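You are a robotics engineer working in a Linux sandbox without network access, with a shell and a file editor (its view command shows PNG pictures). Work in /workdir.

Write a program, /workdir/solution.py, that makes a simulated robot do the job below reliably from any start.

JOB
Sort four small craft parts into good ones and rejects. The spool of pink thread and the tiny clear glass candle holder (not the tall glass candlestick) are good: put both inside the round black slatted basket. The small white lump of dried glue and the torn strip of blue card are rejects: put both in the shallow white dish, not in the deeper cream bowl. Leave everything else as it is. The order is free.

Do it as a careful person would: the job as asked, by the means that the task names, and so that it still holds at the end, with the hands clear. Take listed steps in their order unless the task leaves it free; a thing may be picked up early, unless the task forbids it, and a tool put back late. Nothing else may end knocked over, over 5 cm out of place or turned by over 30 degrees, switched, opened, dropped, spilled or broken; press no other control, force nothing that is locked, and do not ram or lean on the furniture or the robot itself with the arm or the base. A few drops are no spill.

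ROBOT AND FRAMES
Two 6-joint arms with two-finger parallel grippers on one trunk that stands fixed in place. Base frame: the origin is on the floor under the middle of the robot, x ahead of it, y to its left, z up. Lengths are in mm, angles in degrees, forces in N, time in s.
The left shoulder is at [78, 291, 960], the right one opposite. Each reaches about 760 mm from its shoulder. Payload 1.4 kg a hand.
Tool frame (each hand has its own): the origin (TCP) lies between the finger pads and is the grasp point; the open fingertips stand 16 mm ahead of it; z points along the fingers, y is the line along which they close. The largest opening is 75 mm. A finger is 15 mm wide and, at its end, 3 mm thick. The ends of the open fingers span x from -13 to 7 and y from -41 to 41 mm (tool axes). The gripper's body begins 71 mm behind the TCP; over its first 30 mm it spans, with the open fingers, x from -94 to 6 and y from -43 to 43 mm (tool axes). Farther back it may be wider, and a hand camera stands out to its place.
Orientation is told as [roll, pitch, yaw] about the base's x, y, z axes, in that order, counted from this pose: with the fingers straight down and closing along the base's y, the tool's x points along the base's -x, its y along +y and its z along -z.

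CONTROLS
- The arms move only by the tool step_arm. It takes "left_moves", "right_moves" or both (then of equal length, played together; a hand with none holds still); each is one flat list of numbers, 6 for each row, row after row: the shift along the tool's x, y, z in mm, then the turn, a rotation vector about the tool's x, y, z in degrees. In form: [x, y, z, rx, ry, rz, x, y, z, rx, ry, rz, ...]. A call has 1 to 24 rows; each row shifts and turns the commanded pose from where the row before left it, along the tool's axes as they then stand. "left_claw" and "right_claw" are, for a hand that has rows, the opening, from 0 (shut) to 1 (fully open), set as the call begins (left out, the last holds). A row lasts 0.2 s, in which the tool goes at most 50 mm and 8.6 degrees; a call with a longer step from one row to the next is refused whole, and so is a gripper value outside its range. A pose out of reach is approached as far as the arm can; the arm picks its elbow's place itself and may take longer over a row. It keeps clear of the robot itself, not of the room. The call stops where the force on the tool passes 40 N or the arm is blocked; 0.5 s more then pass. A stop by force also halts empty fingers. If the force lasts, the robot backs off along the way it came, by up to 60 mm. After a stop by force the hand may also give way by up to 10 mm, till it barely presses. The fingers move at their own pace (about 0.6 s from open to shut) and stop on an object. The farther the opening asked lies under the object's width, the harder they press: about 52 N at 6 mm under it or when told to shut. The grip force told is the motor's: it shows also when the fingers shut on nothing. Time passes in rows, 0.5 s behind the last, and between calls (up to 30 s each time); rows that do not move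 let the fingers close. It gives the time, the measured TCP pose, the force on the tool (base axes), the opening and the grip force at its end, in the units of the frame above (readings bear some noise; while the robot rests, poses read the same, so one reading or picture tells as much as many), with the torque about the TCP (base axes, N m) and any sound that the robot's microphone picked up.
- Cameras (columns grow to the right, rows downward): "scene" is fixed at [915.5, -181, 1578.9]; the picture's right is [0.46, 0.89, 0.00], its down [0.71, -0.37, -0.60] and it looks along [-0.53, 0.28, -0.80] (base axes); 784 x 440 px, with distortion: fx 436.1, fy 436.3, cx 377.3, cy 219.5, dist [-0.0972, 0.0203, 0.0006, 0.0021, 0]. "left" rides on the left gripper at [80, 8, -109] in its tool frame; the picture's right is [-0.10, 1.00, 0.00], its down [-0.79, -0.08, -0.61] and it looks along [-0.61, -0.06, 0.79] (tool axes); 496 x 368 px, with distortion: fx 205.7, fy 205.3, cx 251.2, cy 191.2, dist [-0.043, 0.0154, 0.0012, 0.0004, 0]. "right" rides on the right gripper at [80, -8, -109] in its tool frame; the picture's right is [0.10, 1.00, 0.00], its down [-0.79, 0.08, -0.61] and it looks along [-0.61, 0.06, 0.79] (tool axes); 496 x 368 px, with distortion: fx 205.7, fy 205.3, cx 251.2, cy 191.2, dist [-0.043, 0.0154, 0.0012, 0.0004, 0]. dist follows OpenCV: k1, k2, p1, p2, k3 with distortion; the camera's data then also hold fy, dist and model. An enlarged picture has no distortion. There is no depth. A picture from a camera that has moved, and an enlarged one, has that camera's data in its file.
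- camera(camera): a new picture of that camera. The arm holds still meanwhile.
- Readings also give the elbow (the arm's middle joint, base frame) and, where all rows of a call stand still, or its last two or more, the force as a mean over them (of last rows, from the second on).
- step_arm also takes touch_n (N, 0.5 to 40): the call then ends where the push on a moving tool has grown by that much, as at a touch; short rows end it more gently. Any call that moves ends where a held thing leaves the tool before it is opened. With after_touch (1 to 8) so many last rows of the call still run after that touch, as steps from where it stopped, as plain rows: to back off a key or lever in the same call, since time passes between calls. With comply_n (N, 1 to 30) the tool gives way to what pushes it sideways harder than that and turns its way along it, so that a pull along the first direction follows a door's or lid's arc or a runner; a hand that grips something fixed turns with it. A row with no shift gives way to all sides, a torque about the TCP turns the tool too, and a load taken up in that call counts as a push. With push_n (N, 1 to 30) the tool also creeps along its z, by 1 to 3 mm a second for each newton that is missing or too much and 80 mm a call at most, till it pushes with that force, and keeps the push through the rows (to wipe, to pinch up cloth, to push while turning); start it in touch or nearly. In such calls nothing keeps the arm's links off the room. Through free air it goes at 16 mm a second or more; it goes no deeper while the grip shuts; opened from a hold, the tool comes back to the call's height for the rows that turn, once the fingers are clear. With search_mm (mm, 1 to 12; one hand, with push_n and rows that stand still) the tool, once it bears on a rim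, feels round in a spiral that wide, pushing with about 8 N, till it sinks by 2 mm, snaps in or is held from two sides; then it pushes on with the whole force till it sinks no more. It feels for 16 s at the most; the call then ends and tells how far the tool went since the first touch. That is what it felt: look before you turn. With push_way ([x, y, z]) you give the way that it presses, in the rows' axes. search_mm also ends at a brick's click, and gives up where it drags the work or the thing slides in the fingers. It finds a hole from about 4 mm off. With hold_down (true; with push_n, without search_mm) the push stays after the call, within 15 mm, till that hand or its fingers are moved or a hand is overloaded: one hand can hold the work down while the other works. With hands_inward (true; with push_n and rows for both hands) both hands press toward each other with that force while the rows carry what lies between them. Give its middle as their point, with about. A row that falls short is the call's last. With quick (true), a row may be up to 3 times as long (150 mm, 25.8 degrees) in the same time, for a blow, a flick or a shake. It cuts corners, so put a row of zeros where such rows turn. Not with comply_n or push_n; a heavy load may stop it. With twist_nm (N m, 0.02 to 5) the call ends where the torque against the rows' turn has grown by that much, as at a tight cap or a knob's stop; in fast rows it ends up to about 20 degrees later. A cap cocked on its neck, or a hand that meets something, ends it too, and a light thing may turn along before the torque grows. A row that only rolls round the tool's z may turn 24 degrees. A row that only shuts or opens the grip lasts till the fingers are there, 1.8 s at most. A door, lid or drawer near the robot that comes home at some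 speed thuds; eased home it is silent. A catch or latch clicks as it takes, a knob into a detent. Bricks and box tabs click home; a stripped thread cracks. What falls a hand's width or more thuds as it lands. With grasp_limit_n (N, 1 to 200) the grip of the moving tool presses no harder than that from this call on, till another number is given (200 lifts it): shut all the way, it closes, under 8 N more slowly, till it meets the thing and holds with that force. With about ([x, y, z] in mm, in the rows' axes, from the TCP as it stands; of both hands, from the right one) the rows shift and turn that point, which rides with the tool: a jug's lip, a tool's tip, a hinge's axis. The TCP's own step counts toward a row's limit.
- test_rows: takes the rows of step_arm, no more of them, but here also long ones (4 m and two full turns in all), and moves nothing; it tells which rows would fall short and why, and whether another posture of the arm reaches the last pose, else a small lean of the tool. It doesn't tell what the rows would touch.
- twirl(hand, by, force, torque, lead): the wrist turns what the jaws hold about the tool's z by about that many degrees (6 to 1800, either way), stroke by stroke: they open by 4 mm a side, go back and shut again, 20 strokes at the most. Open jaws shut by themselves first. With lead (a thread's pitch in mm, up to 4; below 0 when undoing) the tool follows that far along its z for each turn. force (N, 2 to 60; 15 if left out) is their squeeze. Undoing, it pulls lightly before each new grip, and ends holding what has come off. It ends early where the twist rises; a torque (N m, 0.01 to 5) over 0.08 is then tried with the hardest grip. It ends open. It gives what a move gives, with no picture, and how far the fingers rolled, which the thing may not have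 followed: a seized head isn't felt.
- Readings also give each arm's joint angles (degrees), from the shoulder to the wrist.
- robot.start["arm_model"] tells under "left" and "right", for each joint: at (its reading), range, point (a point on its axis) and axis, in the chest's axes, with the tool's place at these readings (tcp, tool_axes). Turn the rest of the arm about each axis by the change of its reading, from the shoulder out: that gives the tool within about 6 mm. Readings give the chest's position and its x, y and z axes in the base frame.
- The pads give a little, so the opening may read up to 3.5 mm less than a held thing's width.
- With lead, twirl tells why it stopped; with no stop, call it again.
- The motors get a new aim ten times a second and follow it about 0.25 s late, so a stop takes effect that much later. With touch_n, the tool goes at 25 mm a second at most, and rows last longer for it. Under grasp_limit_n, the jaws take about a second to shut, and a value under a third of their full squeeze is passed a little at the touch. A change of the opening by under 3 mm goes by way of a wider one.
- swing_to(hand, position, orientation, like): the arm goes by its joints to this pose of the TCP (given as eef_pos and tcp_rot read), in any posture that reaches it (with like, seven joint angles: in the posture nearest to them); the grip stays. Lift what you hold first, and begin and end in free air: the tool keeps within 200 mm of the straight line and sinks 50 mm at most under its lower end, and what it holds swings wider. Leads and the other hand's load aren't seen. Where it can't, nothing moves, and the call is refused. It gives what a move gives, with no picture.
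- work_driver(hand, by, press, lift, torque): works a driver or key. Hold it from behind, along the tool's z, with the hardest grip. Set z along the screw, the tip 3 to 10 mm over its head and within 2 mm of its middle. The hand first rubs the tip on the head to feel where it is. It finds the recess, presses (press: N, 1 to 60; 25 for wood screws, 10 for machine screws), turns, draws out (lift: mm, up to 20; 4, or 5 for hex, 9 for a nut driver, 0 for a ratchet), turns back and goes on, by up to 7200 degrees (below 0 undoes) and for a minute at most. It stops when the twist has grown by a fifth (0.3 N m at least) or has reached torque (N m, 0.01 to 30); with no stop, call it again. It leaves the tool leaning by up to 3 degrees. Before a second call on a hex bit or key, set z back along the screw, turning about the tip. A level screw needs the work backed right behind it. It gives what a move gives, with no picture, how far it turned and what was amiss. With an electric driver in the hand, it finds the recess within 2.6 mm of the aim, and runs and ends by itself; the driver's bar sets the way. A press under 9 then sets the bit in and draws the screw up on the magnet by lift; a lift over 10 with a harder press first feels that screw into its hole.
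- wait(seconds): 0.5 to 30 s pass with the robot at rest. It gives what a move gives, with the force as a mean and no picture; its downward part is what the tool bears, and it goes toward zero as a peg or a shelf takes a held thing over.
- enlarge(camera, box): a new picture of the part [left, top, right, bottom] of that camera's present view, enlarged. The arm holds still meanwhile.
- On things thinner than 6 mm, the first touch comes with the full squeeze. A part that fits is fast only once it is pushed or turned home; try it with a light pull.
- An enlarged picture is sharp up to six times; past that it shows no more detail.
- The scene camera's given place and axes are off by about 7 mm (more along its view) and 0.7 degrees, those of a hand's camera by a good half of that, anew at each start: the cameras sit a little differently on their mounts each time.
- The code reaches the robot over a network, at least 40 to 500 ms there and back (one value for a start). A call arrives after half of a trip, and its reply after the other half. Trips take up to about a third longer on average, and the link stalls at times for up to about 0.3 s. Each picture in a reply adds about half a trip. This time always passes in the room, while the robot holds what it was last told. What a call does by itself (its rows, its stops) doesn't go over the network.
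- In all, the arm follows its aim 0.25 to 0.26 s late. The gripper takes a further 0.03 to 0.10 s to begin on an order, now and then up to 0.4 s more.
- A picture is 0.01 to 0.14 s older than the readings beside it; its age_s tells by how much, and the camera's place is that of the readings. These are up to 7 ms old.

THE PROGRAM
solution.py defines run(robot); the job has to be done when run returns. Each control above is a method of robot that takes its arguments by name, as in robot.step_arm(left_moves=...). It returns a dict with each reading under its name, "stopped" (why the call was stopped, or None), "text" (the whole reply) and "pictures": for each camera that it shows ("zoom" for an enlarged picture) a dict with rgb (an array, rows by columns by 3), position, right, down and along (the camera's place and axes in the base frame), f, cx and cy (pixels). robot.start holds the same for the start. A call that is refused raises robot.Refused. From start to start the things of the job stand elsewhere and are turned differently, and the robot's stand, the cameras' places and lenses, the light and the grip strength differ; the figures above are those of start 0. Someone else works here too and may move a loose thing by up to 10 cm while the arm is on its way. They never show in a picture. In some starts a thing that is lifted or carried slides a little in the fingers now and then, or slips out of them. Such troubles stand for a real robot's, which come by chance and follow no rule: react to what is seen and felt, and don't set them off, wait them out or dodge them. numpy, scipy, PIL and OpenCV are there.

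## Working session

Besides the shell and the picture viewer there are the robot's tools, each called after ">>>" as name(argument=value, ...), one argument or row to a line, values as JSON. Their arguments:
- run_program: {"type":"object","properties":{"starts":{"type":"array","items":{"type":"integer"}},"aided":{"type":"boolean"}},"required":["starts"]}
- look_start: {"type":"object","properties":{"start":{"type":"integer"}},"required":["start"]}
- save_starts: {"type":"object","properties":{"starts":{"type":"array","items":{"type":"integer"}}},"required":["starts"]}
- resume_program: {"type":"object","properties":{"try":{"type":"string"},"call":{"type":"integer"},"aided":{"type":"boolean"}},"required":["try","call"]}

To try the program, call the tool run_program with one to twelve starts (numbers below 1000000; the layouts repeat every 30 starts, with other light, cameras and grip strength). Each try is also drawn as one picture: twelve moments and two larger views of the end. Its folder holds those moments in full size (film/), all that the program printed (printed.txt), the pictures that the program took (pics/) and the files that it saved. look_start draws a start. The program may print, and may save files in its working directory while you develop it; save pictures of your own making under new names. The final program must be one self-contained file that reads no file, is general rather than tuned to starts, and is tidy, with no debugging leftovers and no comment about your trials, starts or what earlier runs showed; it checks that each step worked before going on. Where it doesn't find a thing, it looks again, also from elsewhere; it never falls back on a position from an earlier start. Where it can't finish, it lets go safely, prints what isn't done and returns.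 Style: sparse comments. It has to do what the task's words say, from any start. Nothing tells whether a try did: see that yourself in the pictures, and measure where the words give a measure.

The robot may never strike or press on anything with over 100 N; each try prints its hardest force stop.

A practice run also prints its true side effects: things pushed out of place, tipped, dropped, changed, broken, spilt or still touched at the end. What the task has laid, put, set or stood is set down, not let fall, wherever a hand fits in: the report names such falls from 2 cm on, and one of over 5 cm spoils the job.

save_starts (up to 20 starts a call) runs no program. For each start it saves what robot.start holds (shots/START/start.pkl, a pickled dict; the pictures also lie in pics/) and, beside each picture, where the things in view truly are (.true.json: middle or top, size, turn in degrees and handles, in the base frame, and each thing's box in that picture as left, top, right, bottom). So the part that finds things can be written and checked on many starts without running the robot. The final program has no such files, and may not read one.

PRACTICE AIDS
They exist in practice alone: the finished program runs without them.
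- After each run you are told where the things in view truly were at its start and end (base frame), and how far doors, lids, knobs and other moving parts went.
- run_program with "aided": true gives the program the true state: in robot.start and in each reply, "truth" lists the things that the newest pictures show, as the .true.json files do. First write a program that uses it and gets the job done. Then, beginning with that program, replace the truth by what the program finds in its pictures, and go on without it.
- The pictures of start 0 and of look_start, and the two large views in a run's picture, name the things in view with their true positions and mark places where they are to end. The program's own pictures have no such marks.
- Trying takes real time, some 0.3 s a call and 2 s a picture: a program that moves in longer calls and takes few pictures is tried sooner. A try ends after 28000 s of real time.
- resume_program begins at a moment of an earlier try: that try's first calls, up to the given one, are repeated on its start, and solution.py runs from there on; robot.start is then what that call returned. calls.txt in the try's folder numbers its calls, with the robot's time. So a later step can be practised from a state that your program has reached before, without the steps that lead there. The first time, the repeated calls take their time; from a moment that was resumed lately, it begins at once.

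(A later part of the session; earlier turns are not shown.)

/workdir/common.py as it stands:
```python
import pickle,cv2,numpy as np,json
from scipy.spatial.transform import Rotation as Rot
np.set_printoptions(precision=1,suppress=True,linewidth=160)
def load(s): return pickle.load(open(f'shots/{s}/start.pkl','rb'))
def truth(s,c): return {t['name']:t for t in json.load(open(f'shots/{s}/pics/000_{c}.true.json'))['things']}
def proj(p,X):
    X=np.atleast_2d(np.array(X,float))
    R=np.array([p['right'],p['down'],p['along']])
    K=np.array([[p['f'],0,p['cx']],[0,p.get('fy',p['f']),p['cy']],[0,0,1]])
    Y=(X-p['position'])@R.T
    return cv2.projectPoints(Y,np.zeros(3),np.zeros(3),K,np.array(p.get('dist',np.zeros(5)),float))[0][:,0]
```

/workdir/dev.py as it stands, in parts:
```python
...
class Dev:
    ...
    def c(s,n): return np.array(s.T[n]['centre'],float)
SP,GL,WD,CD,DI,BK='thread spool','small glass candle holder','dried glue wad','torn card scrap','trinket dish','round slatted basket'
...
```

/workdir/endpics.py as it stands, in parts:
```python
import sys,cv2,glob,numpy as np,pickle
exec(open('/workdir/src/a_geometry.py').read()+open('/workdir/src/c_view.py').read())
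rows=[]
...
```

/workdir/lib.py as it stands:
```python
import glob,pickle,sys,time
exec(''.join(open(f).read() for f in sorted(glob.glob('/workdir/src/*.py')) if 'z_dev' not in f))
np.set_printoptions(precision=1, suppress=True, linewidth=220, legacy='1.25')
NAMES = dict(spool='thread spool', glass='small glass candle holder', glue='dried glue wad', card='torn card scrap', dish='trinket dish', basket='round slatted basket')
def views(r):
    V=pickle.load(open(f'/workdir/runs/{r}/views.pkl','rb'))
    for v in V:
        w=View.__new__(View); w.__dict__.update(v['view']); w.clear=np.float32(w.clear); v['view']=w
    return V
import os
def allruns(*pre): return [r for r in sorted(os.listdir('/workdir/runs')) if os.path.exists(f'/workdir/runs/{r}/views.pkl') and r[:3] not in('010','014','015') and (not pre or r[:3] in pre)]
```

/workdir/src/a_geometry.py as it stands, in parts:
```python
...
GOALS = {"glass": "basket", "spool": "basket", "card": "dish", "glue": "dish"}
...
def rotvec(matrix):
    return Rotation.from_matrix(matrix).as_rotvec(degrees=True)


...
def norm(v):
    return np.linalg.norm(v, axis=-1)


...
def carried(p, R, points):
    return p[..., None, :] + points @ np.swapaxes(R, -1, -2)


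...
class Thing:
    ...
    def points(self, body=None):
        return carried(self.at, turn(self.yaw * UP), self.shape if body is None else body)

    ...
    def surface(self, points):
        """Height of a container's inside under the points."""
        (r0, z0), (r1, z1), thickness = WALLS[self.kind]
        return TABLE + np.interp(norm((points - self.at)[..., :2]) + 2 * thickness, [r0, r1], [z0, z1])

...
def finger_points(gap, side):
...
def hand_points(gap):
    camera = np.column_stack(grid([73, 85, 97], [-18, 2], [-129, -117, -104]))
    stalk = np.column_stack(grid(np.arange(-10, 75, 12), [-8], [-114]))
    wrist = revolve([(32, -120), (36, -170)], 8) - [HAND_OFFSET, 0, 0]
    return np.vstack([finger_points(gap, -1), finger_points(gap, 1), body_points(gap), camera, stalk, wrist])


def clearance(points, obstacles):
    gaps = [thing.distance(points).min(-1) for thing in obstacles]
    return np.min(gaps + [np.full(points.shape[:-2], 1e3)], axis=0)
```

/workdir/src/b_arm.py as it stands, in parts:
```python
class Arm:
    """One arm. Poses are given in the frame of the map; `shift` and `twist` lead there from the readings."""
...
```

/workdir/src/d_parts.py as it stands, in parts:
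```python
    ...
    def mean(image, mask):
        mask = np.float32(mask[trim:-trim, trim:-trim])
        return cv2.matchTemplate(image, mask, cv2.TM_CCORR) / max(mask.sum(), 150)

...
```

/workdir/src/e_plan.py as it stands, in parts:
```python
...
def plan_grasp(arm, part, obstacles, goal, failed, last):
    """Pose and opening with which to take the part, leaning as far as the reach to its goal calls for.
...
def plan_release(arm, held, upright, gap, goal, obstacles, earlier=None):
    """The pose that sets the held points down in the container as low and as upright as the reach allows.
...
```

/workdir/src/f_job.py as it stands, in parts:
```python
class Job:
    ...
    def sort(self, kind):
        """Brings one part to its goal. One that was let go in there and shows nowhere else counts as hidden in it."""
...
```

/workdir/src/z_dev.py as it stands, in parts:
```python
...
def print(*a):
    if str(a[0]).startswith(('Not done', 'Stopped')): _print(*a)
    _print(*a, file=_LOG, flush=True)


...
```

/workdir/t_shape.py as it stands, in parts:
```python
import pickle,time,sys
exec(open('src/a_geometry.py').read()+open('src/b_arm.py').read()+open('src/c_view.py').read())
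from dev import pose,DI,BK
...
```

```bash
cd /workdir && sed -n '1,/PICK card/p' runs/028_start323/dev.txt | grep -v sight | cut -c1-190 | head -120
```

```text
SURVEY ['glass', 'spool', 'card', 'glue']
OVER [590.7 -20.2 750. ]
  look #7 ['basket', 'dish'] twist [-3.   3.5  1.8] shift [ -2.9 -10.6  -3.8] mounts 0
PICK glass 18.8 glass 0.74 at [587. -28.] yaw 0 err [-2.2  0.6]
  plan tilt 45 yaw 0 roll 0 gap 56 r 593 skew 27
  look #9 ['basket', 'dish'] twist [-3.6  3.   2.6] shift [  1.7  -9.  -14. ] mounts 1
  spot glass 0.83 at [589. -28.] yaw 0 err [0.  0.4] (close 0.83)
  plan tilt 45 yaw 0 roll 0 gap 56 r 594 skew 27
  look #13 ['basket', 'dish'] twist [-3.7  3.1  2.7] shift [  1.  -10.  -13.1] mounts 1
  spot glass 0.86 at [590. -27.] yaw 0 err [0.8 1.7] (close 0.86)
  plan tilt 45 yaw 0 roll 0 gap 56 r 596 skew 27
  down    #16 tips 17.9 cmd [ 0.7 -1.6 -4.7] F [-2.7 -1.6  2.9] gap 56.1 0.0 obj(tool) [12.3 -1.2 16.2] z 764.0 tilt 0
  shut    #17 tips 19.0 cmd [-1.2 -1.6 -5.7] F [-3.7 -1.4  1.3] gap 30.9 16.5 obj(tool) [13.8 -0.8 16.2] z 764.0 tilt 0
  picked  #19 tips 58.9 cmd [1.9 0.8 9.9] F [ 3.7  1.9 -1.8] gap 30.9 16.1 obj(tool) [15.  -0.7 16.5] z 803.0 tilt 1
  fall 18 [ 1.9 11.9 -0.2  6.9 17.5]
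  look #21 [] twist [-3.7  3.1  2.7] shift [  1.  -10.  -13.1] mounts 1
  fall 17 [ 1.8 11.8 -0.1  6.8 16.2]
    steer #24 miss [ -2.3  -0.8 -12.9] z 134 cmd [ 3.  -1.6  8.8] F [-6.8 -3.  -1.7] room 54.7
    steer #25 miss [ 2.9  1.5 14.8] z 114 cmd [ 0.1 -3.2 -6.1] F [8.5 4.2 0.8] room 58.4
    steer #26 miss [-0.3 -0.9 -0.6] z 114 cmd [ 0.4 -2.3 -5.5] F [3.5 1.5 1.1] room 51.1
    steer #28 miss [-1.  -1.  -2.4] z 106 cmd [ 1.4 -1.3 -3.1] F [ 1.5  1.3 -0.4] room 45.2
    steer #29 miss [0.9 0.1 1.7] z 83 cmd [ 0.5 -1.5 -4.7] F [7.  3.5 0.1] room 30.1
    steer #30 miss [-1.3 -1.2 -3.5] z 70 cmd [ 1.8 -0.3 -1.2] F [-6.4 -2.2  0. ] room 15.5
    steer #31 miss [ 3.4 -0.1 -3.5] z 58 cmd [-1.6 -0.2  2.3] F [ 9.1  4.5 -0.3] room 6.5
  NUDGE round slatted basket [-1.  1.  0.] yaw 1.0 tilt 0 call 32
    steer #32 miss [-1.2  0.2 -3.9] z 58 cmd [-0.4 -0.4  6.2] F [11.7  4.2 -2.2] room 5.0
  lowered #33 tips 38.8 cmd [-0.4 -0.4  6.2] F [11.7  4.2 -2.2] gap 30.9 16.5 obj(tool) [21.1 -0.2 13.5] z 779.0 tilt 8
  MOVED round slatted basket [729.0, -68.0, 788.0] [725.0, -65.0, 788.0] call 34
  MOVED small glass candle holder [721.0, -60.0, 779.0] [723.0, -57.0, 768.0] call 34
  inside glass glass 1.00 at [709. -55.] yaw 0 err [-2.4  0.2]
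PICK spool 67.2 spool 0.74 at [ 606. -111.] yaw 0 err [-0.4 -0. ]
  plan tilt 44 yaw 0 roll 0 gap 54 r 577 skew 19
  look #44 ['basket', 'dish'] twist [-2.7  3.   3.4] shift [  1.4  -9.3 -13.2] mounts 2
  spot spool 0.77 at [ 606. -113.] yaw 0 err [ 0.6 -1.8] (close 0.77)
  plan tilt 45 yaw 0 roll 0 gap 54 r 577 skew 18
  look #48 ['basket', 'dish'] twist [-2.9  3.1  3. ] shift [  1.6  -9.9 -12.5] mounts 2
  spot spool 0.64 at [ 611. -110.] yaw 0 err [5.3 1.1] (close 0.64)
  plan tilt 45 yaw 0 roll 0 gap 54 r 582 skew 19
  down    #52 tips 29.0 cmd [-3.7 -0.1 -8.1] F [-0.8 -0.1  0.5] gap 54.0 0.1 obj(tool) [20.4  1.2 13.9] z 771.0 tilt 0
  shut    #53 tips 26.8 cmd [-2.8  0.  -5.9] F [-0.2 -0.8  0.5] gap 26.5 16.6 obj(tool) [17.5  1.  12.3] z 772.0 tilt 0
  picked  #55 tips 70.7 cmd [-1.7  0.1  6.1] F [ 4.9  1.  -2. ] gap 26.5 16.7 obj(tool) [18.2  1.8 14.3] z 814.0 tilt 0
  fall 2 [24.1 -4.6  2.1 13.2  0. ]
  look #57 [] twist [-2.9  3.1  3. ] shift [  1.6  -9.9 -12.5] mounts 2
  fall 2 [24.  -4.7  2.2 13.   0. ]
    steer #60 miss [ 2.6  0.1 14.7] z 144 cmd [-0.8  3.2 -8. ] F [-12.   -4.1  -0.9] room 55.9
    steer #61 miss [ 0.8 -0.8 -9. ] z 144 cmd [-1.6  4.   1. ] F [-4.2 -0.5  0.8] room 45.9
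    steer #62 miss [-0.1  1.3  8.5] z 124 cmd [-1.5  2.7 -7.5] F [-16.6  -6.8   0.5] room 45.4
    steer #63 miss [-0.1  1.2  3.6] z 124 cmd [ -1.4   1.4 -11. ] F [-7.3 -2.5  1.1] room 43.9
    steer #65 miss [0.6 1.  0.1] z 98 cmd [ -2.    0.4 -11.1] F [-13.6  -4.    1. ] room 31.4
  MOVED small glass candle holder [723.0, -57.0, 768.0] [731.0, -54.0, 768.0] call 66
    steer #66 miss [6.1 3.7 8.8] z 75 cmd [ -8.1  -3.4 -19.9] F [11.   2.7  0.9] room 21.7
    steer #67 miss [3.6 1.1 7.8] z 75 cmd [-11.7  -4.5 -27.6] F [13.6  4.9  0.5] room 24.9
    steer #68 miss [ 5.7  0.6 19.7] z 62 cmd [0. 0. 0.] F [2.1 1.1 4.9] room 22.9
    steer #69 miss [ 5.5  2.6 19.3] z 62 cmd [ -5.5  -2.6 -19.3] F [1.1 0.5 5.2] room 22.4
  ! heldup [48, 25, 12, 0] #69 tips 67.8 cmd [ -5.5  -2.6 -19.3] F [1.1 0.5 5.2] gap 26.5 17.1 obj(tool) [22.7  0.2 11.7] z 806.0 tilt 17
  ! notlowered #69 tips 67.8 cmd [ -5.5  -2.6 -19.3] F [1.1 0.5 5.2] gap 26.5 17.1 obj(tool) [22.7  0.2 11.7] z 806.0 tilt 17
  MOVED small glass candle holder [736.0, -54.0, 768.0] [727.0, -57.0, 768.0] call 70
  fall 2 [24.1 -4.6  2.1 13.2  0. ]
  look #72 ['basket'] twist [-2.8  3.2  3.2] shift [ -8.3 -13.1 -22.1] mounts 2
  fall 6 [18.9 -5.7 10.8 15.5  3.5]
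    steer #74 miss [-1.9  2.1  2.5] z 148 cmd [ 1.1 -1.5 -4.8] F [-1.4  1.2 -2.5] room 55.7
    steer #75 miss [ 1.7  1.5 20.9] z 128 cmd [ -0.5  -3.  -25.7] F [-13.3  -4.1  -0.4] room 51.9
    steer #76 miss [1.8 0.1 3.6] z 128 cmd [ -2.2  -2.7 -25.5] F [-5.1 -2.2  0.2] room 47.6
    steer #78 miss [-1.2 -0.7 -7.1] z 102 cmd [ -0.6  -1.6 -14.7] F [-17.2  -4.8   0. ] room 38.2
  STOP call 79 stopped in row 2 (right hand): the force on the tool passed its limit at 40 N (the readings are from after the stop); the commanded pose is now the measured one
    steer #79 miss [ -5.8  -0.6 -14.8] z 79 cmd [0. 0. 0.] F [15.2  5.9 -3.8] room 16.1
  ! heldup [48, 25, 12, 0] #79 tips 48.9 cmd [0. 0. 0.] F [15.2  5.9 -3.8] gap 26.5 16.8 obj(tool) [ 4.9 -0.6  7.4] z 806.0 tilt 13
  ! notlowered #79 tips 48.9 cmd [0. 0. 0.] F [15.2  5.9 -3.8] gap 26.5 16.8 obj(tool) [ 4.9 -0.6  7.4] z 806.0 tilt 13
  fall 6 [20.  -9.3  2.6 15.5  3.5]
  look #82 ['basket'] twist [-3.5  3.2  3.1] shift [ -5.1 -11.6 -23.3] mounts 2
  fall 4 [21.4 -6.2  5.1 14.6  2. ]
    steer #84 miss [ 1.8 -0.6  4.1] z 142 cmd [-1.9  3.3 -6.6] F [11.1  3.1  0.7] room 49.9
    steer #85 miss [ 0.5  1.8 15.8] z 122 cmd [ -2.4   1.5 -22.4] F [3.4 0.5 1.3] room 46.7
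    steer #86 miss [ 1.6  1.7 10.2] z 122 cmd [ -3.9  -0.2 -32. ] F [-5.2 -2.3  0.4] room 44.1
    steer #88 miss [-1.7 -0.3 -6.8] z 100 cmd [ -0.9   0.2 -15.1] F [-0.5  0.3  0. ] room 35.4
    steer #89 miss [ 1.   0.4 -2.3] z 77 cmd [ -1.8  -0.2 -12.8] F [1.1 0.5 0.9] room 25.2
  MOVED small glass candle holder [728.0, -56.0, 768.0] [733.0, -55.0, 768.0] call 90
    steer #90 miss [3.8 0.6 5.8] z 64 cmd [ -5.6  -0.8 -18.6] F [12.3  3.7 -0.5] room 20.2
  MOVED small glass candle holder [733.0, -55.0, 768.0] [740.0, -54.0, 770.0] call 91
    steer #91 miss [ 9.1  2.  21. ] z 52 cmd [0. 0. 0.] F [8.5 2.6 0.8] room 22.0
    steer #92 miss [ 6.   3.3 20.2] z 52 cmd [ -6.   -3.3 -20.2] F [10.6  3.4  1.6] room 22.3
  ! heldup [48, 25, 12, 0] #92 tips 58.8 cmd [ -6.   -3.3 -20.2] F [10.6  3.4  1.6] gap 26.5 17.0 obj(tool) [12.  -0.8 13.1] z 806.0 tilt 17
  ! notlowered #92 tips 58.8 cmd [ -6.   -3.3 -20.2] F [10.6  3.4  1.6] gap 26.5 17.0 obj(tool) [12.  -0.8 13.1] z 806.0 tilt 17
  MOVED small glass candle holder [738.0, -54.0, 768.0] [727.0, -57.0, 768.0] call 93
  fall 4 [22.4 -2.9  2.5 14.8  2.1]
  STOP call 94 stopped in row 1 (right hand): the force on the tool passed its limit at 40 N (the readings are from after the stop); the commanded pose is now the measured one
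  fall 4 [22.4 -2.9  2.5 14.8  2.1]
  look #97 ['basket'] twist [-3.2  3.3  3.1] shift [ -2.9 -12.2 -23. ] mounts 2
  fall 4 [22.2 -4.2  2.5 14.1  1.5]
    steer #99 miss [ 0.7 -0.3 15.7] z 143 cmd [ -1.8   2.1 -26.3] F [-7.2 -3.8 -1.2] room 56.8
    steer #100 miss [1.7 0.4 0.3] z 143 cmd [ -3.2   1.4 -22.2] F [9.  2.6 0. ] room 47.3
    steer #101 miss [1.2 0.4 9.4] z 123 cmd [ -4.4   0.9 -31.1] F [-16.   -5.3   0.6] room 43.9
    steer #102 miss [1.2 0.4 8.2] z 123 cmd [ -4.3   0.3 -30. ] F [-12.9  -4.5  -0.3] room 43.4
    steer #104 miss [ 2.2 -0.1  6.2] z 100 cmd [ -5.4   0.3 -27.9] F [-14.7  -5.4   1.8] room 33.2
    steer #105 miss [ 3.9  1.8 11.8] z 77 cmd [ -8.1  -1.5 -33.4] F [1.9 1.6 1.5] room 26.4
    steer #106 miss [ 3.   0.7 -1.3] z 77 cmd [ -8.2  -1.7 -20. ] F [13.7  5.  -1.3] room 26.2
  MOVED small glass candle holder [729.0, -57.0, 768.0] [733.0, -56.0, 768.0] call 107
    steer #107 miss [ 3.1  1.  11.3] z 64 cmd [-11.4  -2.7 -31.3] F [13.2  4.6 -1.5] room 24.9
    steer #108 miss [ 2.8  0.3 10.4] z 64 cmd [-10.3  -2.  -31. ] F [-5.  -2.   0.9] room 23.8
    steer #109 miss [ 4.7  1.2 21.1] z 52 cmd [0. 0. 0.] F [-7.6 -2.4  3.8] room 23.2
    steer #110 miss [ 7.5  2.3 20.1] z 52 cmd [ -7.5  -2.3 -20.1] F [-4.6 -0.6  3.2] room 22.0
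  ! heldup [48, 25, 12, 0] #110 tips 58.2 cmd [ -7.5  -2.3 -20.1] F [-4.6 -0.6  3.2] gap 26.5 16.4 obj(tool) [13.2  0.7  9. ] z 806.0 tilt 16
  ! notlowered #110 tips 58.2 cmd [ -7.5  -2.3 -20.1] F [-4.6 -0.6  3.2] gap 26.5 16.4 obj(tool) [13.2  0.7  9. ] z 806.0 tilt 16
  fall 4 [23.5 -6.2  5.2 14.5  1.4]
  look #113 ['basket'] twist [-3.4  3.7  3.1] shift [ -3.7  -9.1 -23. ] mounts 2
  fall 2 [22.3 -4.8  4.  13.7  0.1]
    steer #115 miss [1.2 1.4 8. ] z 143 cmd [  0.   -3.4 -12.2] F [6.  2.4 0.2] room 52.6
    steer #116 miss [ -1.8   0.2 -10.7] z 143 cmd [ 1.8 -3.6 -1.5] F [-2.7 -1.3 -1.1] room 48.0
    steer #117 miss [ 3.1  0.8 26.5] z 123 cmd [ -1.3  -4.4 -28. ] F [-14.8  -3.8   0.4] room 49.2
    steer #118 miss [0.6 0.3 3.8] z 123 cmd [ -1.6  -3.7 -25.5] F [-11.2  -3.9   0.4] room 43.8
    steer #120 miss [0.4 0.1 2.8] z 98 cmd [ -1.7  -3.2 -24.5] F [-26.1  -8.7  -0.1] room 34.4
    steer #121 miss [2.6 1.  8.6] z 75 cmd [ -4.1  -3.8 -30.3] F [-6.1 -1.4  1.8] room 28.4
    steer #122 miss [ -2.9  -0.1 -15.6] z 75 cmd [-0.  -2.6 -6. ] F [13.9  5.3 -4.2] room 15.8
  MOVED small glass candle holder [732.0, -56.0, 768.0] [739.0, -54.0, 768.0] call 123
    steer #123 miss [2.5 1.  7.3] z 62 cmd [ -2.5  -3.6 -13.3] F [14.   5.7 -2.7] room 21.8
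    steer #124 miss [ 2.3  1.5 11.8] z 62 cmd [ -4.8  -5.1 -25.1] F [ 2.6  1.4 -2.3] room 25.2
  MOVED small glass candle holder [738.0, -54.0, 768.0] [743.0, -53.0, 768.0] call 125
    steer #125 miss [ 7.8  1.7 23.1] z 50 cmd [0. 0. 0.] F [9.3 3.3 1.6] room 22.7
    steer #126 miss [ 8.9  3.9 21.5] z 50 cmd [ -8.9  -3.9 -21.5] F [10.8  3.8  2.2] room 20.0
  ! heldup [48, 25, 12, 0] #126 tips 58.2 cmd [ -8.9  -3.9 -21.5] F [10.8  3.8  2.2] gap 26.5 16.8 obj(tool) [13.4 -2.2  8.9] z 806.0 tilt 13
```

View /workdir/runs/028_start323/film.png

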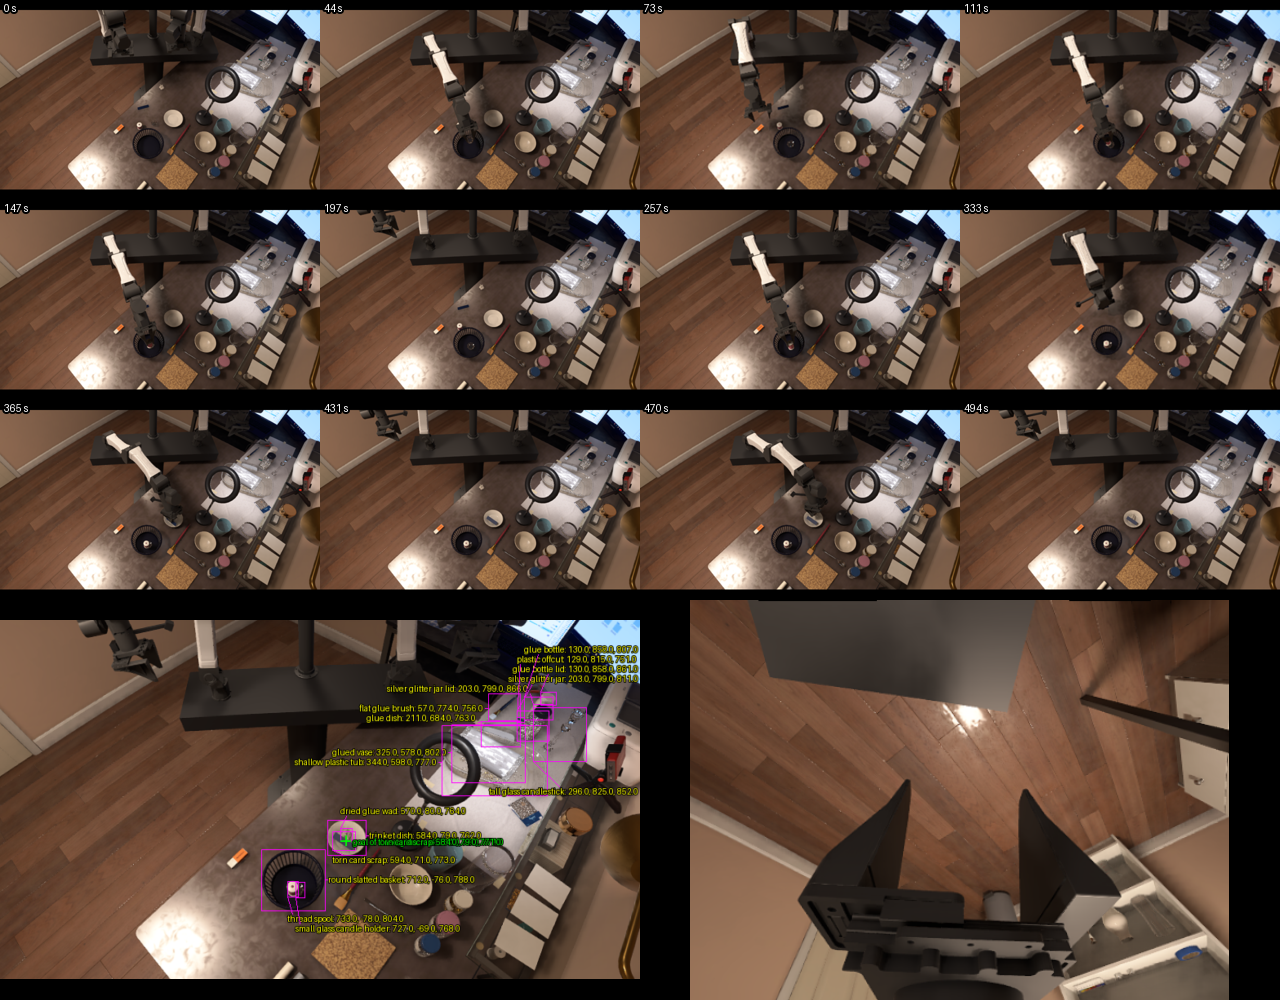

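```bash
cd /workdir && cat > t_plan.py <<'E'
import time,sys,glob
src=''.join(open(f).read() for f in ['src/a_geometry.py','src/b_arm.py','src/e_plan.py'])
kinds=sys.argv[1].split(',')
for a in sys.argv[2:]:
    o,n=a.split('=>'); assert o in src,o; src=src.replace(o,n)
exec(src)
from common import load,truth
from dev import SP,GL,WD,CD,DI,BK
from multiprocessing import Pool
class Rb: pass
def one(s):
    T={}
    for c in('scene','left','right'): T.update(truth(s,c))
    rb=Rb();rb.start=load(s);arm=Arm(rb,'right')
    th={k:Thing(k,T[n]['centre'],T[n]['yaw']+110*(k=='glue') if k in('card','glue') else 0) for k,n in dict(spool=SP,glass=GL,glue=WD,card=CD,dish=DI,basket=BK).items()}
    d=norm((th[GOALS[kinds[0]]].at-arm.base)[:2]); out='%2d d%d '%(s,d);t=time.time(); F=[]
    for k in kinds:
        part=th.pop(k);goal=th[GOALS[k]]
        g=plan_grasp(arm,part,list(th.values()),goal,[],None)
        if g is None: out+=k+' NOGRASP | ';continue
        p,R,gap=g;held=(part.points()-p)@R; gp={'spool':37,'glass':40,'card':27,'glue':45}[k]
        r=plan_release(arm,held,R,gp,goal,list(th.values()))
        if r is None: out+=k+' NOPLACE | ';continue
        P=carried(r[0],r[1],held); c=P.mean(0)
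        room=clearance(np.vstack([P,carried(r[0],r[1],np.vstack([finger_points(gp,1),finger_points(gp,-1)]))]),[th[kinds[0]]] if k!=kinds[0] else [])
        th[k]=Thing(k,c,part.yaw+rotvec(r[1]@R.T)[2],floor=4)
        f=c[2]-goal.surface(goal.at)-(held@R[2]).mean()+(held@R[2]).min(); F.append(f)
        out+='%s f%2.0f %s wall %.0f | '%(k[:3],f,r[2].round().astype(int),clearance(carried(r[0],r[1],hand_points(gp)),[goal]))
    return d,out+' room %.0f'%room,F,room
R=sorted(Pool(2).map(one,range(30)))
for r in R: print(r[1])
print('falls',np.mean([r[2] for r in R],0).round(1),np.max([r[2] for r in R],0).round(1),'n>20',(np.array([r[2] for r in R])>20).sum(0),'room',np.sort([r[3] for r in R]).round().astype(int))
E
time OMP_NUM_THREADS=1 python3 t_plan.py glass,spool
```

```text
18 d582 gla f 0 [  2 -13   0   0   0] wall 9 | spo f 0 [-20  15 -37   0   0] wall 8 |  room 6
 5 d615 gla f 0 [ 4 13 12  2  0] wall 8 | spo f 1 [-25  -5  14  -3   0] wall 8 |  room 5
 7 d623 gla f 1 [ 9 12 -1  4  0] wall 8 | spo f 0 [-23  -1   3  -1   0] wall 8 |  room 5
 6 d623 gla f 1 [ 9 12 -1  4  0] wall 8 | spo f 0 [-23  -1   3  -1   0] wall 8 |  room 5
 4 d623 gla f 1 [ 9 12 -1  4  0] wall 8 | spo f 0 [-23  -1   3  -1   0] wall 8 |  room 5
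13 d623 gla f 1 [ 9 12 -1  4  0] wall 8 | spo f 0 [-22  -3   8   0   0] wall 8 |  room 5
10 d641 gla f 1 [19 10 -5  6  0] wall 9 | spo f 0 [-15  -1   2   0   0] wall 9 |  room 6
14 d646 gla f 2 [20 11 -2  7  0] wall 9 | spo f 0 [-14  -3  -1   0   0] wall 9 |  room 6
15 d647 gla f 1 [16 11 -3  7  0] wall 8 | spo f 0 [-17  -1  -1   0   0] wall 9 |  room 5
 3 d654 gla f 1 [21 11 -3  5  0] wall 8 | spo f 0 [-11  -2   4  -1   0] wall 9 |  room 5
20 d660 gla f 2 [28 11 -1  8  0] wall 8 | spo f 0 [-7 -3  0  0  0] wall 10 |  room 8
 1 d664 gla f 1 [ 17 -10   2   6   0] wall 6 | spo f 0 [-15   1  -3  -1   0] wall 8 |  room 5
 0 d670 gla f 2 [31  8 -3  7  0] wall 7 | spo f 0 [-4  0  0  0  0] wall 9 |  room 6
12 d672 gla f 2 [35 -8  5  9  0] wall 7 | spo f 0 [-2 -1  1  0  0] wall 9 |  room 8
17 d684 gla f 2 [29 -5  2 10  0] wall 6 | spo f 0 [-7  0 -2  1  0] wall 7 |  room 6
26 d686 gla f 2 [24  0 -9 10  0] wall 7 | spo f 2 [-11   1  -2   1   2] wall 6 |  room 5
25 d694 gla f13 [ 24   6 -13  13  10] wall 7 | spo f 6 [-10   0   1   3   5] wall 7 |  room 4
 2 d697 gla f12 [22 -6 11 13  9] wall 6 | spo f 9 [-14   1  -4   3   8] wall 8 |  room 5
16 d704 gla f16 [22  7 -5 14 13] wall 7 | spo f 9 [-15   2  -3   4   8] wall 6 |  room 6
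23 d708 gla f22 [ 15   8 -15  15  19] wall 7 | spo f13 [-22  -1   2   3  13] wall 7 |  room 7
 9 d708 gla f16 [20  6 -7 15 13] wall 6 | spo f12 [-15  -1   1   5  10] wall 7 |  room 4
27 d708 gla f15 [19  6 -5 15 12] wall 5 | spo f13 [-17   0  -3   5  11] wall 7 |  room 5
 8 d712 gla f23 [  6 -11  12  13  21] wall 6 | spo f12 [24 12  1 18  9] wall 6 |  room 3
21 d714 gla f26 [  3 -11   7  12  23] wall 7 | spo f18 [-28   2  -5  -1  18] wall 7 |  room 4
19 d735 gla f34 [-3 12 -7 17 31] wall 8 | spo f27 [-37  -3   3   7  26] wall 7 |  room 5
11 d753 gla f36 [-16 -13  10  19  32] wall 4 | spo f33 [-33   8  -4  13  30] wall 9 |  room 5
22 d753 gla f36 [-16 -13  10  19  32] wall 4 | spo f32 [-36  10  -8  13  30] wall 8 |  room 6
28 d753 gla f35 [-11 -11   8  21  31] wall 4 | spo f32 [-32  11  -9  14  29] wall 8 |  room 5
24 d754 gla f35 [-11 -11   8  21  31] wall 4 | spo f31 [-32  -1  -1   5  30] wall 9 |  room 3
29 d765 gla f40 [-24  12  -6  19  36] wall 4 | spo f34 [-37  -2   1  16  31] wall 8 |  room 4
falls [12.6  9.5] [39.8 34. ] n>20 [9 6] room [3 3 4 4 4 4 5 5 5 5 5 5 5 5 5 5 5 5 5 5 6 6 6 6 6 6 6 7 8 8]
real	0m10.021s
user	0m16.889s
sys	0m0.916s
```

```bash
cd /workdir && export OMP_NUM_THREADS=1; python3 t_plan.py glass,spool 'np.clip(6 - clearance(inside, sorted_parts), 0, 12)=>np.clip(14 - clearance(inside, sorted_parts), 0, 20)' '0.2 * beside=>0.12 * beside' ;  python3 t_plan.py glass,spool 'np.clip(6 - clearance(inside, sorted_parts), 0, 12)=>np.clip(14 - clearance(inside, sorted_parts), 0, 20)' '0.2 * beside=>0.12 * beside' '+ 0.05 * np.hypot(out, left)=>+ 0.05 * np.hypot(out, left) + 0.4 * np.maximum(2*aside - np.hypot(out, left), 0)' | tail -20
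```

```text
18 d582 gla f 0 [  2 -13   0   0   0] wall 9 | spo f 2 [31 15 36  8  0] wall 8 |  room 12
 5 d615 gla f 0 [ 4 13 12  2  0] wall 8 | spo f 2 [ 23 -24 -30   8   0] wall 9 |  room 13
 7 d623 gla f 1 [ 9 12 -1  4  0] wall 8 | spo f 2 [ 29 -23 -30  11   0] wall 8 |  room 12
 6 d623 gla f 1 [ 9 12 -1  4  0] wall 8 | spo f 2 [ 27 -24 -35  12   0] wall 9 |  room 12
 4 d623 gla f 1 [ 9 12 -1  4  0] wall 8 | spo f 3 [ 28 -23 -32  12   0] wall 9 |  room 12
13 d623 gla f 1 [ 9 12 -1  4  0] wall 8 | spo f 2 [ 27 -24 -35  12   0] wall 9 |  room 12
10 d641 gla f 1 [19 10 -5  6  0] wall 9 | spo f 1 [-22   0  -1  -2   0] wall 8 |  room 13
14 d646 gla f 2 [20 11 -2  7  0] wall 9 | spo f 0 [-20   0   1  -1   0] wall 8 |  room 12
15 d647 gla f 1 [16 11 -3  7  0] wall 8 | spo f 0 [-23  -1   2  -2   0] wall 7 |  room 12
 3 d654 gla f 1 [21 11 -3  5  0] wall 8 | spo f 1 [-18   0   1  -4   0] wall 9 |  room 13
20 d660 gla f 2 [28 11 -1  8  0] wall 8 | spo f 0 [-13  -1   0  -1   0] wall 9 |  room 13
 1 d664 gla f 1 [ 17 -10   2   6   0] wall 6 | spo f 1 [-20   2  -7  -2   0] wall 6 |  room 10
 0 d670 gla f 2 [31  8 -3  7  0] wall 7 | spo f 1 [-10   0   0  -2   0] wall 8 |  room 13
12 d672 gla f 2 [35 -8  5  9  0] wall 7 | spo f 0 [-6  0  1 -1  0] wall 9 |  room 13
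17 d684 gla f 2 [29 -5  2 10  0] wall 6 | spo f 2 [-13   0  -1   0   2] wall 6 |  room 12
26 d686 gla f 2 [24  0 -9 10  0] wall 7 | spo f 4 [-17  -1   2  -1   4] wall 6 |  room 11
25 d694 gla f13 [ 24   6 -13  13  10] wall 7 | spo f 8 [-18   1  -2   1   8] wall 7 |  room 13
 2 d697 gla f12 [22 -6 11 13  9] wall 6 | spo f10 [-20   0   0   1   9] wall 7 |  room 11
16 d704 gla f16 [22  7 -5 14 13] wall 7 | spo f14 [-21  -2   3   3  13] wall 8 |  room 13
23 d708 gla f22 [ 15   8 -15  15  19] wall 7 | spo f16 [-27  -3   4   2  15] wall 7 |  room 13
 9 d708 gla f16 [20  6 -7 15 13] wall 6 | spo f13 [-22  -1   2   3  13] wall 7 |  room 12
27 d708 gla f15 [19  6 -5 15 12] wall 5 | spo f14 [-23  -1   2   3  13] wall 7 |  room 11
 8 d712 gla f23 [  6 -11  12  13  21] wall 6 | spo f19 [30 19 -4 20 16] wall 7 |  room 13
21 d714 gla f26 [  3 -11   7  12  23] wall 7 | spo f22 [-36   3  -5  -3  21] wall 7 |  room 12
19 d735 gla f34 [-3 12 -7 17 31] wall 8 | spo f30 [-39 -12  11   7  28] wall 7 |  room 12
11 d753 gla f36 [-16 -13  10  19  32] wall 4 | spo f34 [-28  26 -19  17  31] wall 7 |  room 12
22 d753 gla f36 [-16 -13  10  19  32] wall 4 | spo f35 [-32  24 -17  16  32] wall 8 |  room 12
28 d753 gla f35 [-11 -11   8  21  31] wall 4 | spo f35 [-32  24 -17  16  32] wall 7 |  room 13
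24 d754 gla f35 [-11 -11   8  21  31] wall 4 | spo f35 [-47   7  -2   1   2] wall 7 |  room 13
29 d765 gla f40 [-24  12  -6  19  36] wall 4 | spo f35 [-43  12  -9  15  32] wall 6 |  room 8
falls [12.6 11.4] [39.8 35.1] n>20 [9 7] room [ 8 10 11 11 11 12 12 12 12 12 12 12 12 12 12 12 12 12 13 13 13 13 13 13 13 13 13 13 13 13]
 1 d664 gla f 2 [23 -9  7  8  0] wall 7 | spo f 0 [-17   2  -6  -2   0] wall 7 |  room 12
 0 d670 gla f 2 [31  8 -3  7  0] wall 7 | spo f 1 [-10   0   0  -2   0] wall 8 |  room 13
12 d672 gla f 2 [35 -8  5  9  0] wall 7 | spo f 0 [-6  0  1 -1  0] wall 9 |  room 13
17 d684 gla f 2 [29 -5  2 10  0] wall 6 | spo f 2 [-13   0  -1   0   2] wall 6 |  room 12
26 d686 gla f 2 [24  0 -9 10  0] wall 7 | spo f 4 [-17  -1   2  -1   4] wall 6 |  room 11
25 d694 gla f13 [ 24   6 -13  13  10] wall 7 | spo f 8 [-18   1  -2   1   8] wall 7 |  room 13
 2 d697 gla f14 [25 -6 11 14 12] wall 7 | spo f10 [-20   0   0   1   9] wall 7 |  room 14
16 d704 gla f15 [ 22   6 -11  15  12] wall 6 | spo f13 [-21  -1   0   3  13] wall 7 |  room 13
23 d708 gla f20 [ 23   7 -13  17  17] wall 6 | spo f13 [-22  -1   2   3  13] wall 7 |  room 14
 9 d708 gla f16 [20  6 -7 15 13] wall 6 | spo f13 [-22  -1   2   3  13] wall 7 |  room 12
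27 d708 gla f20 [22  6 -7 16 16] wall 7 | spo f15 [-22  -1   1   4  14] wall 7 |  room 14
 8 d712 gla f22 [22 -8 11 18 18] wall 6 | spo f14 [-21   1  -3   5  13] wall 6 |  room 12
21 d714 gla f25 [21 -8 11 18 21] wall 7 | spo f16 [-21   0   2   1  16] wall 8 |  room 13
19 d735 gla f34 [-16  12   1  12  32] wall 6 | spo f23 [10 -9  6 21 19] wall 8 |  room 11
11 d753 gla f35 [-20 -10   6  17  32] wall 4 | spo f32 [ -3  22 -10  24  28] wall 7 |  room 12
22 d753 gla f36 [-16 -13  10  19  32] wall 4 | spo f35 [-32  24 -17  16  32] wall 8 |  room 12
28 d753 gla f36 [-14 -14  10  20  32] wall 4 | spo f34 [-27  24 -18  17  31] wall 8 |  room 12
24 d754 gla f35 [-15 -13   7  19  32] wall 3 | spo f34 [-17  27  -2  10  32] wall 7 |  room 12
29 d765 gla f40 [-24  12  -6  19  36] wall 4 | spo f35 [-43  12  -9  15  32] wall 6 |  room 8
falls [12.9 10.1] [39.8 35.1] n>20 [9 6] room [ 8 11 11 12 12 12 12 12 12 12 12 12 13 13 13 13 13 13 13 13 13 13 13 13 13 13 13 14 14 14]
```

```bash
cd /workdir && sed -n '/PICK glue/,$p' runs/028_start305/dev.txt | grep -v "sight\|steer" | cut -c1-190 | head -100
```

```text
PICK glue 241.7 glue 0.80 at [289. -13.] yaw 343 err [0.1 1.3] eyaw -2
  plan tilt -3 yaw 9 roll 110 gap 64 r 366 skew 0
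  look #111 ['dish'] twist [-0.9 -0.3  0.2] shift [ 4.1 -4.4 -0.2] mounts 3
  spot glue 0.80 at [287. -15.] yaw 343 err [-1.6 -0.3] eyaw -2 (close 0.80)
  plan tilt -3 yaw 9 roll 109 gap 64 r 364 skew 0
  look #115 ['dish'] twist [-0.8 -0.2 -0.1] shift [ 4.6 -4.6 -0.2] mounts 3
  spot glue 0.83 at [287. -15.] yaw 343 err [-0.8 -0.5] eyaw -2 (close 0.83)
  plan tilt -3 yaw 9 roll 110 gap 64 r 364 skew 0
  landed  #119 tips 1.2 cmd [-2.5 -0.5 -7. ] F [-0.8 -0.6  3.5] gap 64.0 0.0 obj(tool) [ 2.3  0.6 12.2] z 756.0 tilt 19
  landed  #124 tips 0.6 cmd [-4.1 -2.2 -7.6] F [ 0.4 -0.7  4.1] gap 49.1 1.5 obj(tool) [ 1.1  2.8 11.9] z 756.0 tilt 19
  ! eased #124 tips 0.6 cmd [-4.1 -2.2 -7.6] F [ 0.4 -0.7  4.1] gap 49.1 1.5 obj(tool) [ 1.1  2.8 11.9] z 756.0 tilt 19
  down    #124 tips 0.6 cmd [-4.1 -2.2 -7.6] F [ 0.4 -0.7  4.1] gap 49.1 1.5 obj(tool) [ 1.1  2.8 11.9] z 756.0 tilt 19
  shut    #125 tips 0.6 cmd [-4.  -1.9 -7.6] F [ 0.1 -0.6  5.4] gap 48.4 9.7 obj(tool) [ 1.1  2.4 11.9] z 756.0 tilt 19
  ! failed #128 tips 55.2 cmd [0.4 3.1 5.8] F [-0.4  0.2 -1.8] gap 74.9 0.0 obj(tool) [ 10.6 -17.   66.6] z 756.0 tilt 19
! not inside glue none
SURVEY ['glue']
PICK glue 311.7 glue 0.85 at [288. -13.] yaw 343 err [-0.3  2. ] eyaw -2
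  plan tilt -5 yaw 19 roll 105 gap 64 r 367 skew -10
  look #143 ['dish'] twist [-0.7 -0.  -0.1] shift [ 5.1 -3.7  0.4] mounts 3
  spot glue 0.82 at [287. -15.] yaw 343 err [-1.2 -0.4] eyaw -2 (close 0.82)
  plan tilt -5 yaw 19 roll 105 gap 64 r 364 skew -10
  look #147 ['dish'] twist [-0.8 -0.5 -0.1] shift [ 5.  -4.   0.2] mounts 3
  spot glue 0.84 at [287. -14.] yaw 343 err [-1.9  0.5] eyaw -2 (close 0.84)
  plan tilt -5 yaw 19 roll 105 gap 64 r 364 skew -10
  landed  #152 tips 1.0 cmd [-3.9  0.4 -9.5] F [-0.1 -0.5  7.4] gap 64.4 0.1 obj(tool) [ 2.7 -0.2 12.2] z 756.0 tilt 19
  landed  #157 tips -0.2 cmd [-7.  -4.  -9.9] F [-1.2 -2.7  7.5] gap 48.8 3.5 obj(tool) [ 1.7  5.4 11.8] z 756.0 tilt 19
  ! eased #157 tips -0.2 cmd [-7.  -4.  -9.9] F [-1.2 -2.7  7.5] gap 48.8 3.5 obj(tool) [ 1.7  5.4 11.8] z 756.0 tilt 19
  down    #157 tips -0.2 cmd [-7.  -4.  -9.9] F [-1.2 -2.7  7.5] gap 48.8 3.5 obj(tool) [ 1.7  5.4 11.8] z 756.0 tilt 19
  shut    #158 tips -0.2 cmd [-6.9 -3.9 -9.9] F [-1.  -2.7  7.3] gap 48.4 12.3 obj(tool) [ 1.7  5.3 11.8] z 756.0 tilt 19
  ! failed #161 tips 53.6 cmd [0.6 3.3 7.4] F [-0.2 -0.2 -2. ] gap 74.9 0.0 obj(tool) [18.7 -8.5 63.3] z 756.0 tilt 19
! not inside glue none
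SURVEY ['glue']
PICK glue 394.6 glue 0.85 at [288. -13.] yaw 343 err [-0.3  2. ] eyaw -2
  plan tilt 0 yaw 0 roll 94 gap 64 r 367 skew -10
  look #176 ['dish'] twist [-1.2 -0.  -0.1] shift [ 4.  -4.7 -0.1] mounts 3
  spot glue 0.84 at [288. -15.] yaw 343 err [-0.7 -0.8] eyaw -2 (close 0.84)
  plan tilt 0 yaw 0 roll 94 gap 64 r 364 skew -10
  look #180 ['dish'] twist [-1.3  0.3 -0.2] shift [ 4.1 -4.9  0.4] mounts 3
  spot glue 0.88 at [287. -14.] yaw 343 err [-1.8  0.4] eyaw -2 (close 0.88)
  plan tilt 0 yaw 0 roll 94 gap 64 r 364 skew -10
  landed  #185 tips 1.8 cmd [-2.9  0.4 -9.9] F [-1.5 -3.1  7.8] gap 64.4 0.1 obj(tool) [ 1.1 -0.6 12. ] z 756.0 tilt 19
  landed  #188 tips 1.7 cmd [ -5.1  -3.2 -10.6] F [-0.5  0.1  6.5] gap 48.8 3.6 obj(tool) [ 0.7  3.7 12.1] z 756.0 tilt 19
  ! eased #188 tips 1.7 cmd [ -5.1  -3.2 -10.6] F [-0.5  0.1  6.5] gap 48.8 3.6 obj(tool) [ 0.7  3.7 12.1] z 756.0 tilt 19
  down    #188 tips 1.7 cmd [ -5.1  -3.2 -10.6] F [-0.5  0.1  6.5] gap 48.8 3.6 obj(tool) [ 0.7  3.7 12.1] z 756.0 tilt 19
  shut    #189 tips 1.7 cmd [ -4.7  -3.  -10.6] F [-0.9 -2.   6.8] gap 47.6 8.8 obj(tool) [ 1.   3.4 12.1] z 756.0 tilt 19
  ! failed #192 tips 57.2 cmd [-0.9  2.9  5.3] F [ 0.1  1.2 -0.8] gap 74.9 0.0 obj(tool) [-2.4 -9.3 68.1] z 756.0 tilt 19
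! not inside glue none
  inside spool spool 0.90 at [ 661. -111.] yaw 0 err [-2.1  1. ]
  inside glass glass 1.00 at [ 654. -147.] yaw 0 err [-7.8 -0.7]
  inside card card 0.86 at [407.  97.] yaw 66 err [-5.6 -0.2] eyaw 9
SURVEY ['glue']
PICK glue 477.6 glue 0.85 at [288. -13.] yaw 343 err [-0.3  2. ] eyaw -2
  plan tilt 0 yaw 9 roll 89 gap 64 r 367 skew -20
  look #210 ['dish'] twist [-1.4 -0.1 -0.2] shift [ 4.  -4.8  1.6] mounts 3
  spot glue 0.85 at [287. -15.] yaw 343 err [-1.7 -0.3] eyaw -2 (close 0.85)
  plan tilt 0 yaw 9 roll 89 gap 64 r 364 skew -20
  look #214 ['dish'] twist [-1.6 -0.  -0.5] shift [ 3.9 -5.2  2.4] mounts 3
  spot glue 0.90 at [285. -14.] yaw 343 err [-3.1  0.6] eyaw -2 (close 0.90)
  plan tilt 0 yaw 9 roll 89 gap 64 r 364 skew -20
  landed  #218 tips 3.8 cmd [-3.9 -1.  -7.9] F [-0.2  0.2  5.8] gap 64.4 0.0 obj(tool) [ 4.5 -0.9 14.3] z 756.0 tilt 19
  landed  #221 tips 2.5 cmd [-7.8 -5.1 -7.7] F [ 0.  -0.5  5.4] gap 48.0 0.1 obj(tool) [ 3.6  5.1 13.6] z 756.0 tilt 19
  ! eased #221 tips 2.5 cmd [-7.8 -5.1 -7.7] F [ 0.  -0.5  5.4] gap 48.0 0.1 obj(tool) [ 3.6  5.1 13.6] z 756.0 tilt 19
  down    #221 tips 2.5 cmd [-7.8 -5.1 -7.7] F [ 0.  -0.5  5.4] gap 48.0 0.1 obj(tool) [ 3.6  5.1 13.6] z 756.0 tilt 19
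  shut    #222 tips 2.5 cmd [-7.4 -5.1 -7.6] F [-0.6 -2.2  5.1] gap 47.6 12.8 obj(tool) [ 3.9  4.8 13.5] z 756.0 tilt 19
  ! failed #225 tips 56.5 cmd [0.3 2.2 7. ] F [ 0.6 -0.2 -1.3] gap 74.9 0.2 obj(tool) [11.7 -5.9 67.2] z 756.0 tilt 19
! not inside glue none
SURVEY ['glue']
PICK glue 556.8 glue 0.85 at [288. -13.] yaw 343 err [-0.2  2. ] eyaw -2
  plan tilt 0 yaw 0 roll -81 gap 64 r 367 skew -20
  look #237 ['dish'] twist [-0.5  0.8  0.1] shift [ 3.5 -3.7 -0.2] mounts 4
  spot glue 0.98 at [290. -15.] yaw 343 err [1.9 0. ] eyaw -2 (close 0.98)
  plan tilt 0 yaw 0 roll -81 gap 64 r 366 skew -20
  look #241 ['dish'] twist [-0.3  0.9 -0. ] shift [ 4.1 -3.9 -0.2] mounts 4
  spot glue 0.86 at [290. -14.] yaw 343 err [1.3 0.4] eyaw -2 (close 0.86)
  plan tilt 0 yaw 0 roll -81 gap 64 r 366 skew -20
  landed  #246 tips 0.3 cmd [-4.3  0.8 -7.6] F [-0.9 -2.4  5.7] gap 64.4 0.1 obj(tool) [ 0.4 -2.3 10.3] z 756.0 tilt 19
  down    #247 tips -0.4 cmd [-7.8 -2.6 -7.5] F [ 0.2 -0.4  5.6] gap 48.8 4.8 obj(tool) [ 1.1 -7.4 10. ] z 756.0 tilt 19
  shut    #248 tips -0.4 cmd [-7.5 -2.5 -7.5] F [-0.8 -2.8  5.6] gap 48.4 12.2 obj(tool) [ 0.9 -7.1 10.1] z 756.0 tilt 19
  ! failed #251 tips 53.3 cmd [0.4 3.3 7. ] F [-0.2  0.7 -1.2] gap 74.9 0.0 obj(tool) [ 2.7  4.1 64.1] z 756.0 tilt 19
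! not inside glue none
SURVEY ['glue']
PICK glue 623.2 glue 0.85 at [288. -13.] yaw 343 err [-0.2  1.9] eyaw -2
  plan tilt -5 yaw 29 roll 100 gap 64 r 367 skew -20
  look #265 ['dish'] twist [-0.7 -0.3  0. ] shift [ 4.7 -3.1  0.1] mounts 4
  spot glue 0.88 at [288. -15.] yaw 343 err [-0.4 -0.2] eyaw -2 (close 0.88)
  plan tilt -5 yaw 29 roll 100 gap 64 r 365 skew -20
  look #269 ['dish'] twist [-0.4 -0.2  0. ] shift [ 4.4 -3.2  0.3] mounts 4
  spot glue 0.89 at [286. -14.] yaw 343 err [-2.3  1. ] eyaw -2 (close 0.89)
  plan tilt -5 yaw 29 roll 100 gap 64 r 364 skew -20
  landed  #274 tips 0.3 cmd [-3.  -0.2 -8.1] F [-2.3 -3.2  5.9] gap 63.6 0.0 obj(tool) [ 4.  -0.7 11.4] z 756.0 tilt 19
  down    #275 tips -0.6 cmd [-7.1 -4.6 -7.7] F [-3.  -2.2  5.1] gap 48.8 0.0 obj(tool) [ 3.1  5.5 11.2] z 756.0 tilt 19
  shut    #276 tips -0.6 cmd [-6.9 -4.5 -7.7] F [-1.6 -1.3  4.8] gap 45.6 8.5 obj(tool) [ 3.3  5.3 11.2] z 756.0 tilt 19
  picked  #278 tips 42.5 cmd [2.2 3.4 7.6] F [ 0.1  0.5 -1.7] gap 33.9 12.4 obj(tool) [ 3.5  0.9 14. ] z 796.0 tilt 18
  fall 14 [-11.4  21.2 -36.7  -0.3   9.5]
  look #281 ['basket', 'dish'] twist [-1.3  0.8  0.2] shift [ 2.9 -5.4 -4.2] mounts 4
  fall 12 [-11.2  21.8 -51.3   0.5   7.7]
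  NUDGE trinket dish [0. 0. 1.] yaw 0.0 tilt 2 call 287
  NUDGE trinket dish [0. 0. 0.] yaw 1.0 tilt 2 call 288
  NUDGE trinket dish [0. 0. 0.] yaw 0.0 tilt 2 call 289
  lowered #289 tips 20.9 cmd [-6.  -2.9 -8.5] F [-0.1 -1.3  1.4] gap 33.5 11.7 obj(tool) [ 8.  -0.9  9.8] z 776.0 tilt 15
```

```bash
cd /workdir && cat show.py; python3 show.py 028_start305 111 115 237 241
```

```text
from lib import *
r=sys.argv[1]; calls=[int(a) for a in sys.argv[2:]]
ims=[]
for v in views(r):
    if v['call'] in calls:
        w=v['view']; im=w.rgb.copy()
        im[w.clear==0]=im[w.clear==0]*0.6+np.array([0,0,40])
        for k,(at,yaw,ly,sc) in v['things'].items():
            t=Thing(k,at,yaw,ly,at[2]-TABLE); P,_=w.outline(t.points(),6)
            for u in w.project(P) if len(P) else []: cv2.circle(im,tuple(int(x) for x in u),1,(0,255,0),-1)
        for k,n in NAMES.items():
            if n in v['truth']:
                u=w.project(np.array(v['truth'][n]['centre'])+v['offset']); cv2.drawMarker(im,tuple(int(x) for x in u),(255,255,0),cv2.MARKER_CROSS,8)
        s=440/im.shape[0]; im=cv2.resize(im,None,fx=s,fy=s); im=np.pad(im,((0,0),(0,784-im.shape[1]),(0,0)))[:440]
        cv2.putText(im,'%d %s'%(v['call'],v['tag']),(5,18),0,0.6,(255,255,0),1); ims.append(im)
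while len(ims)%2: ims.append(0*ims[0])
cv2.imwrite('o.png',np.vstack([np.hstack(ims[i:i+2]) for i in range(0,len(ims),2)])[...,::-1])
```

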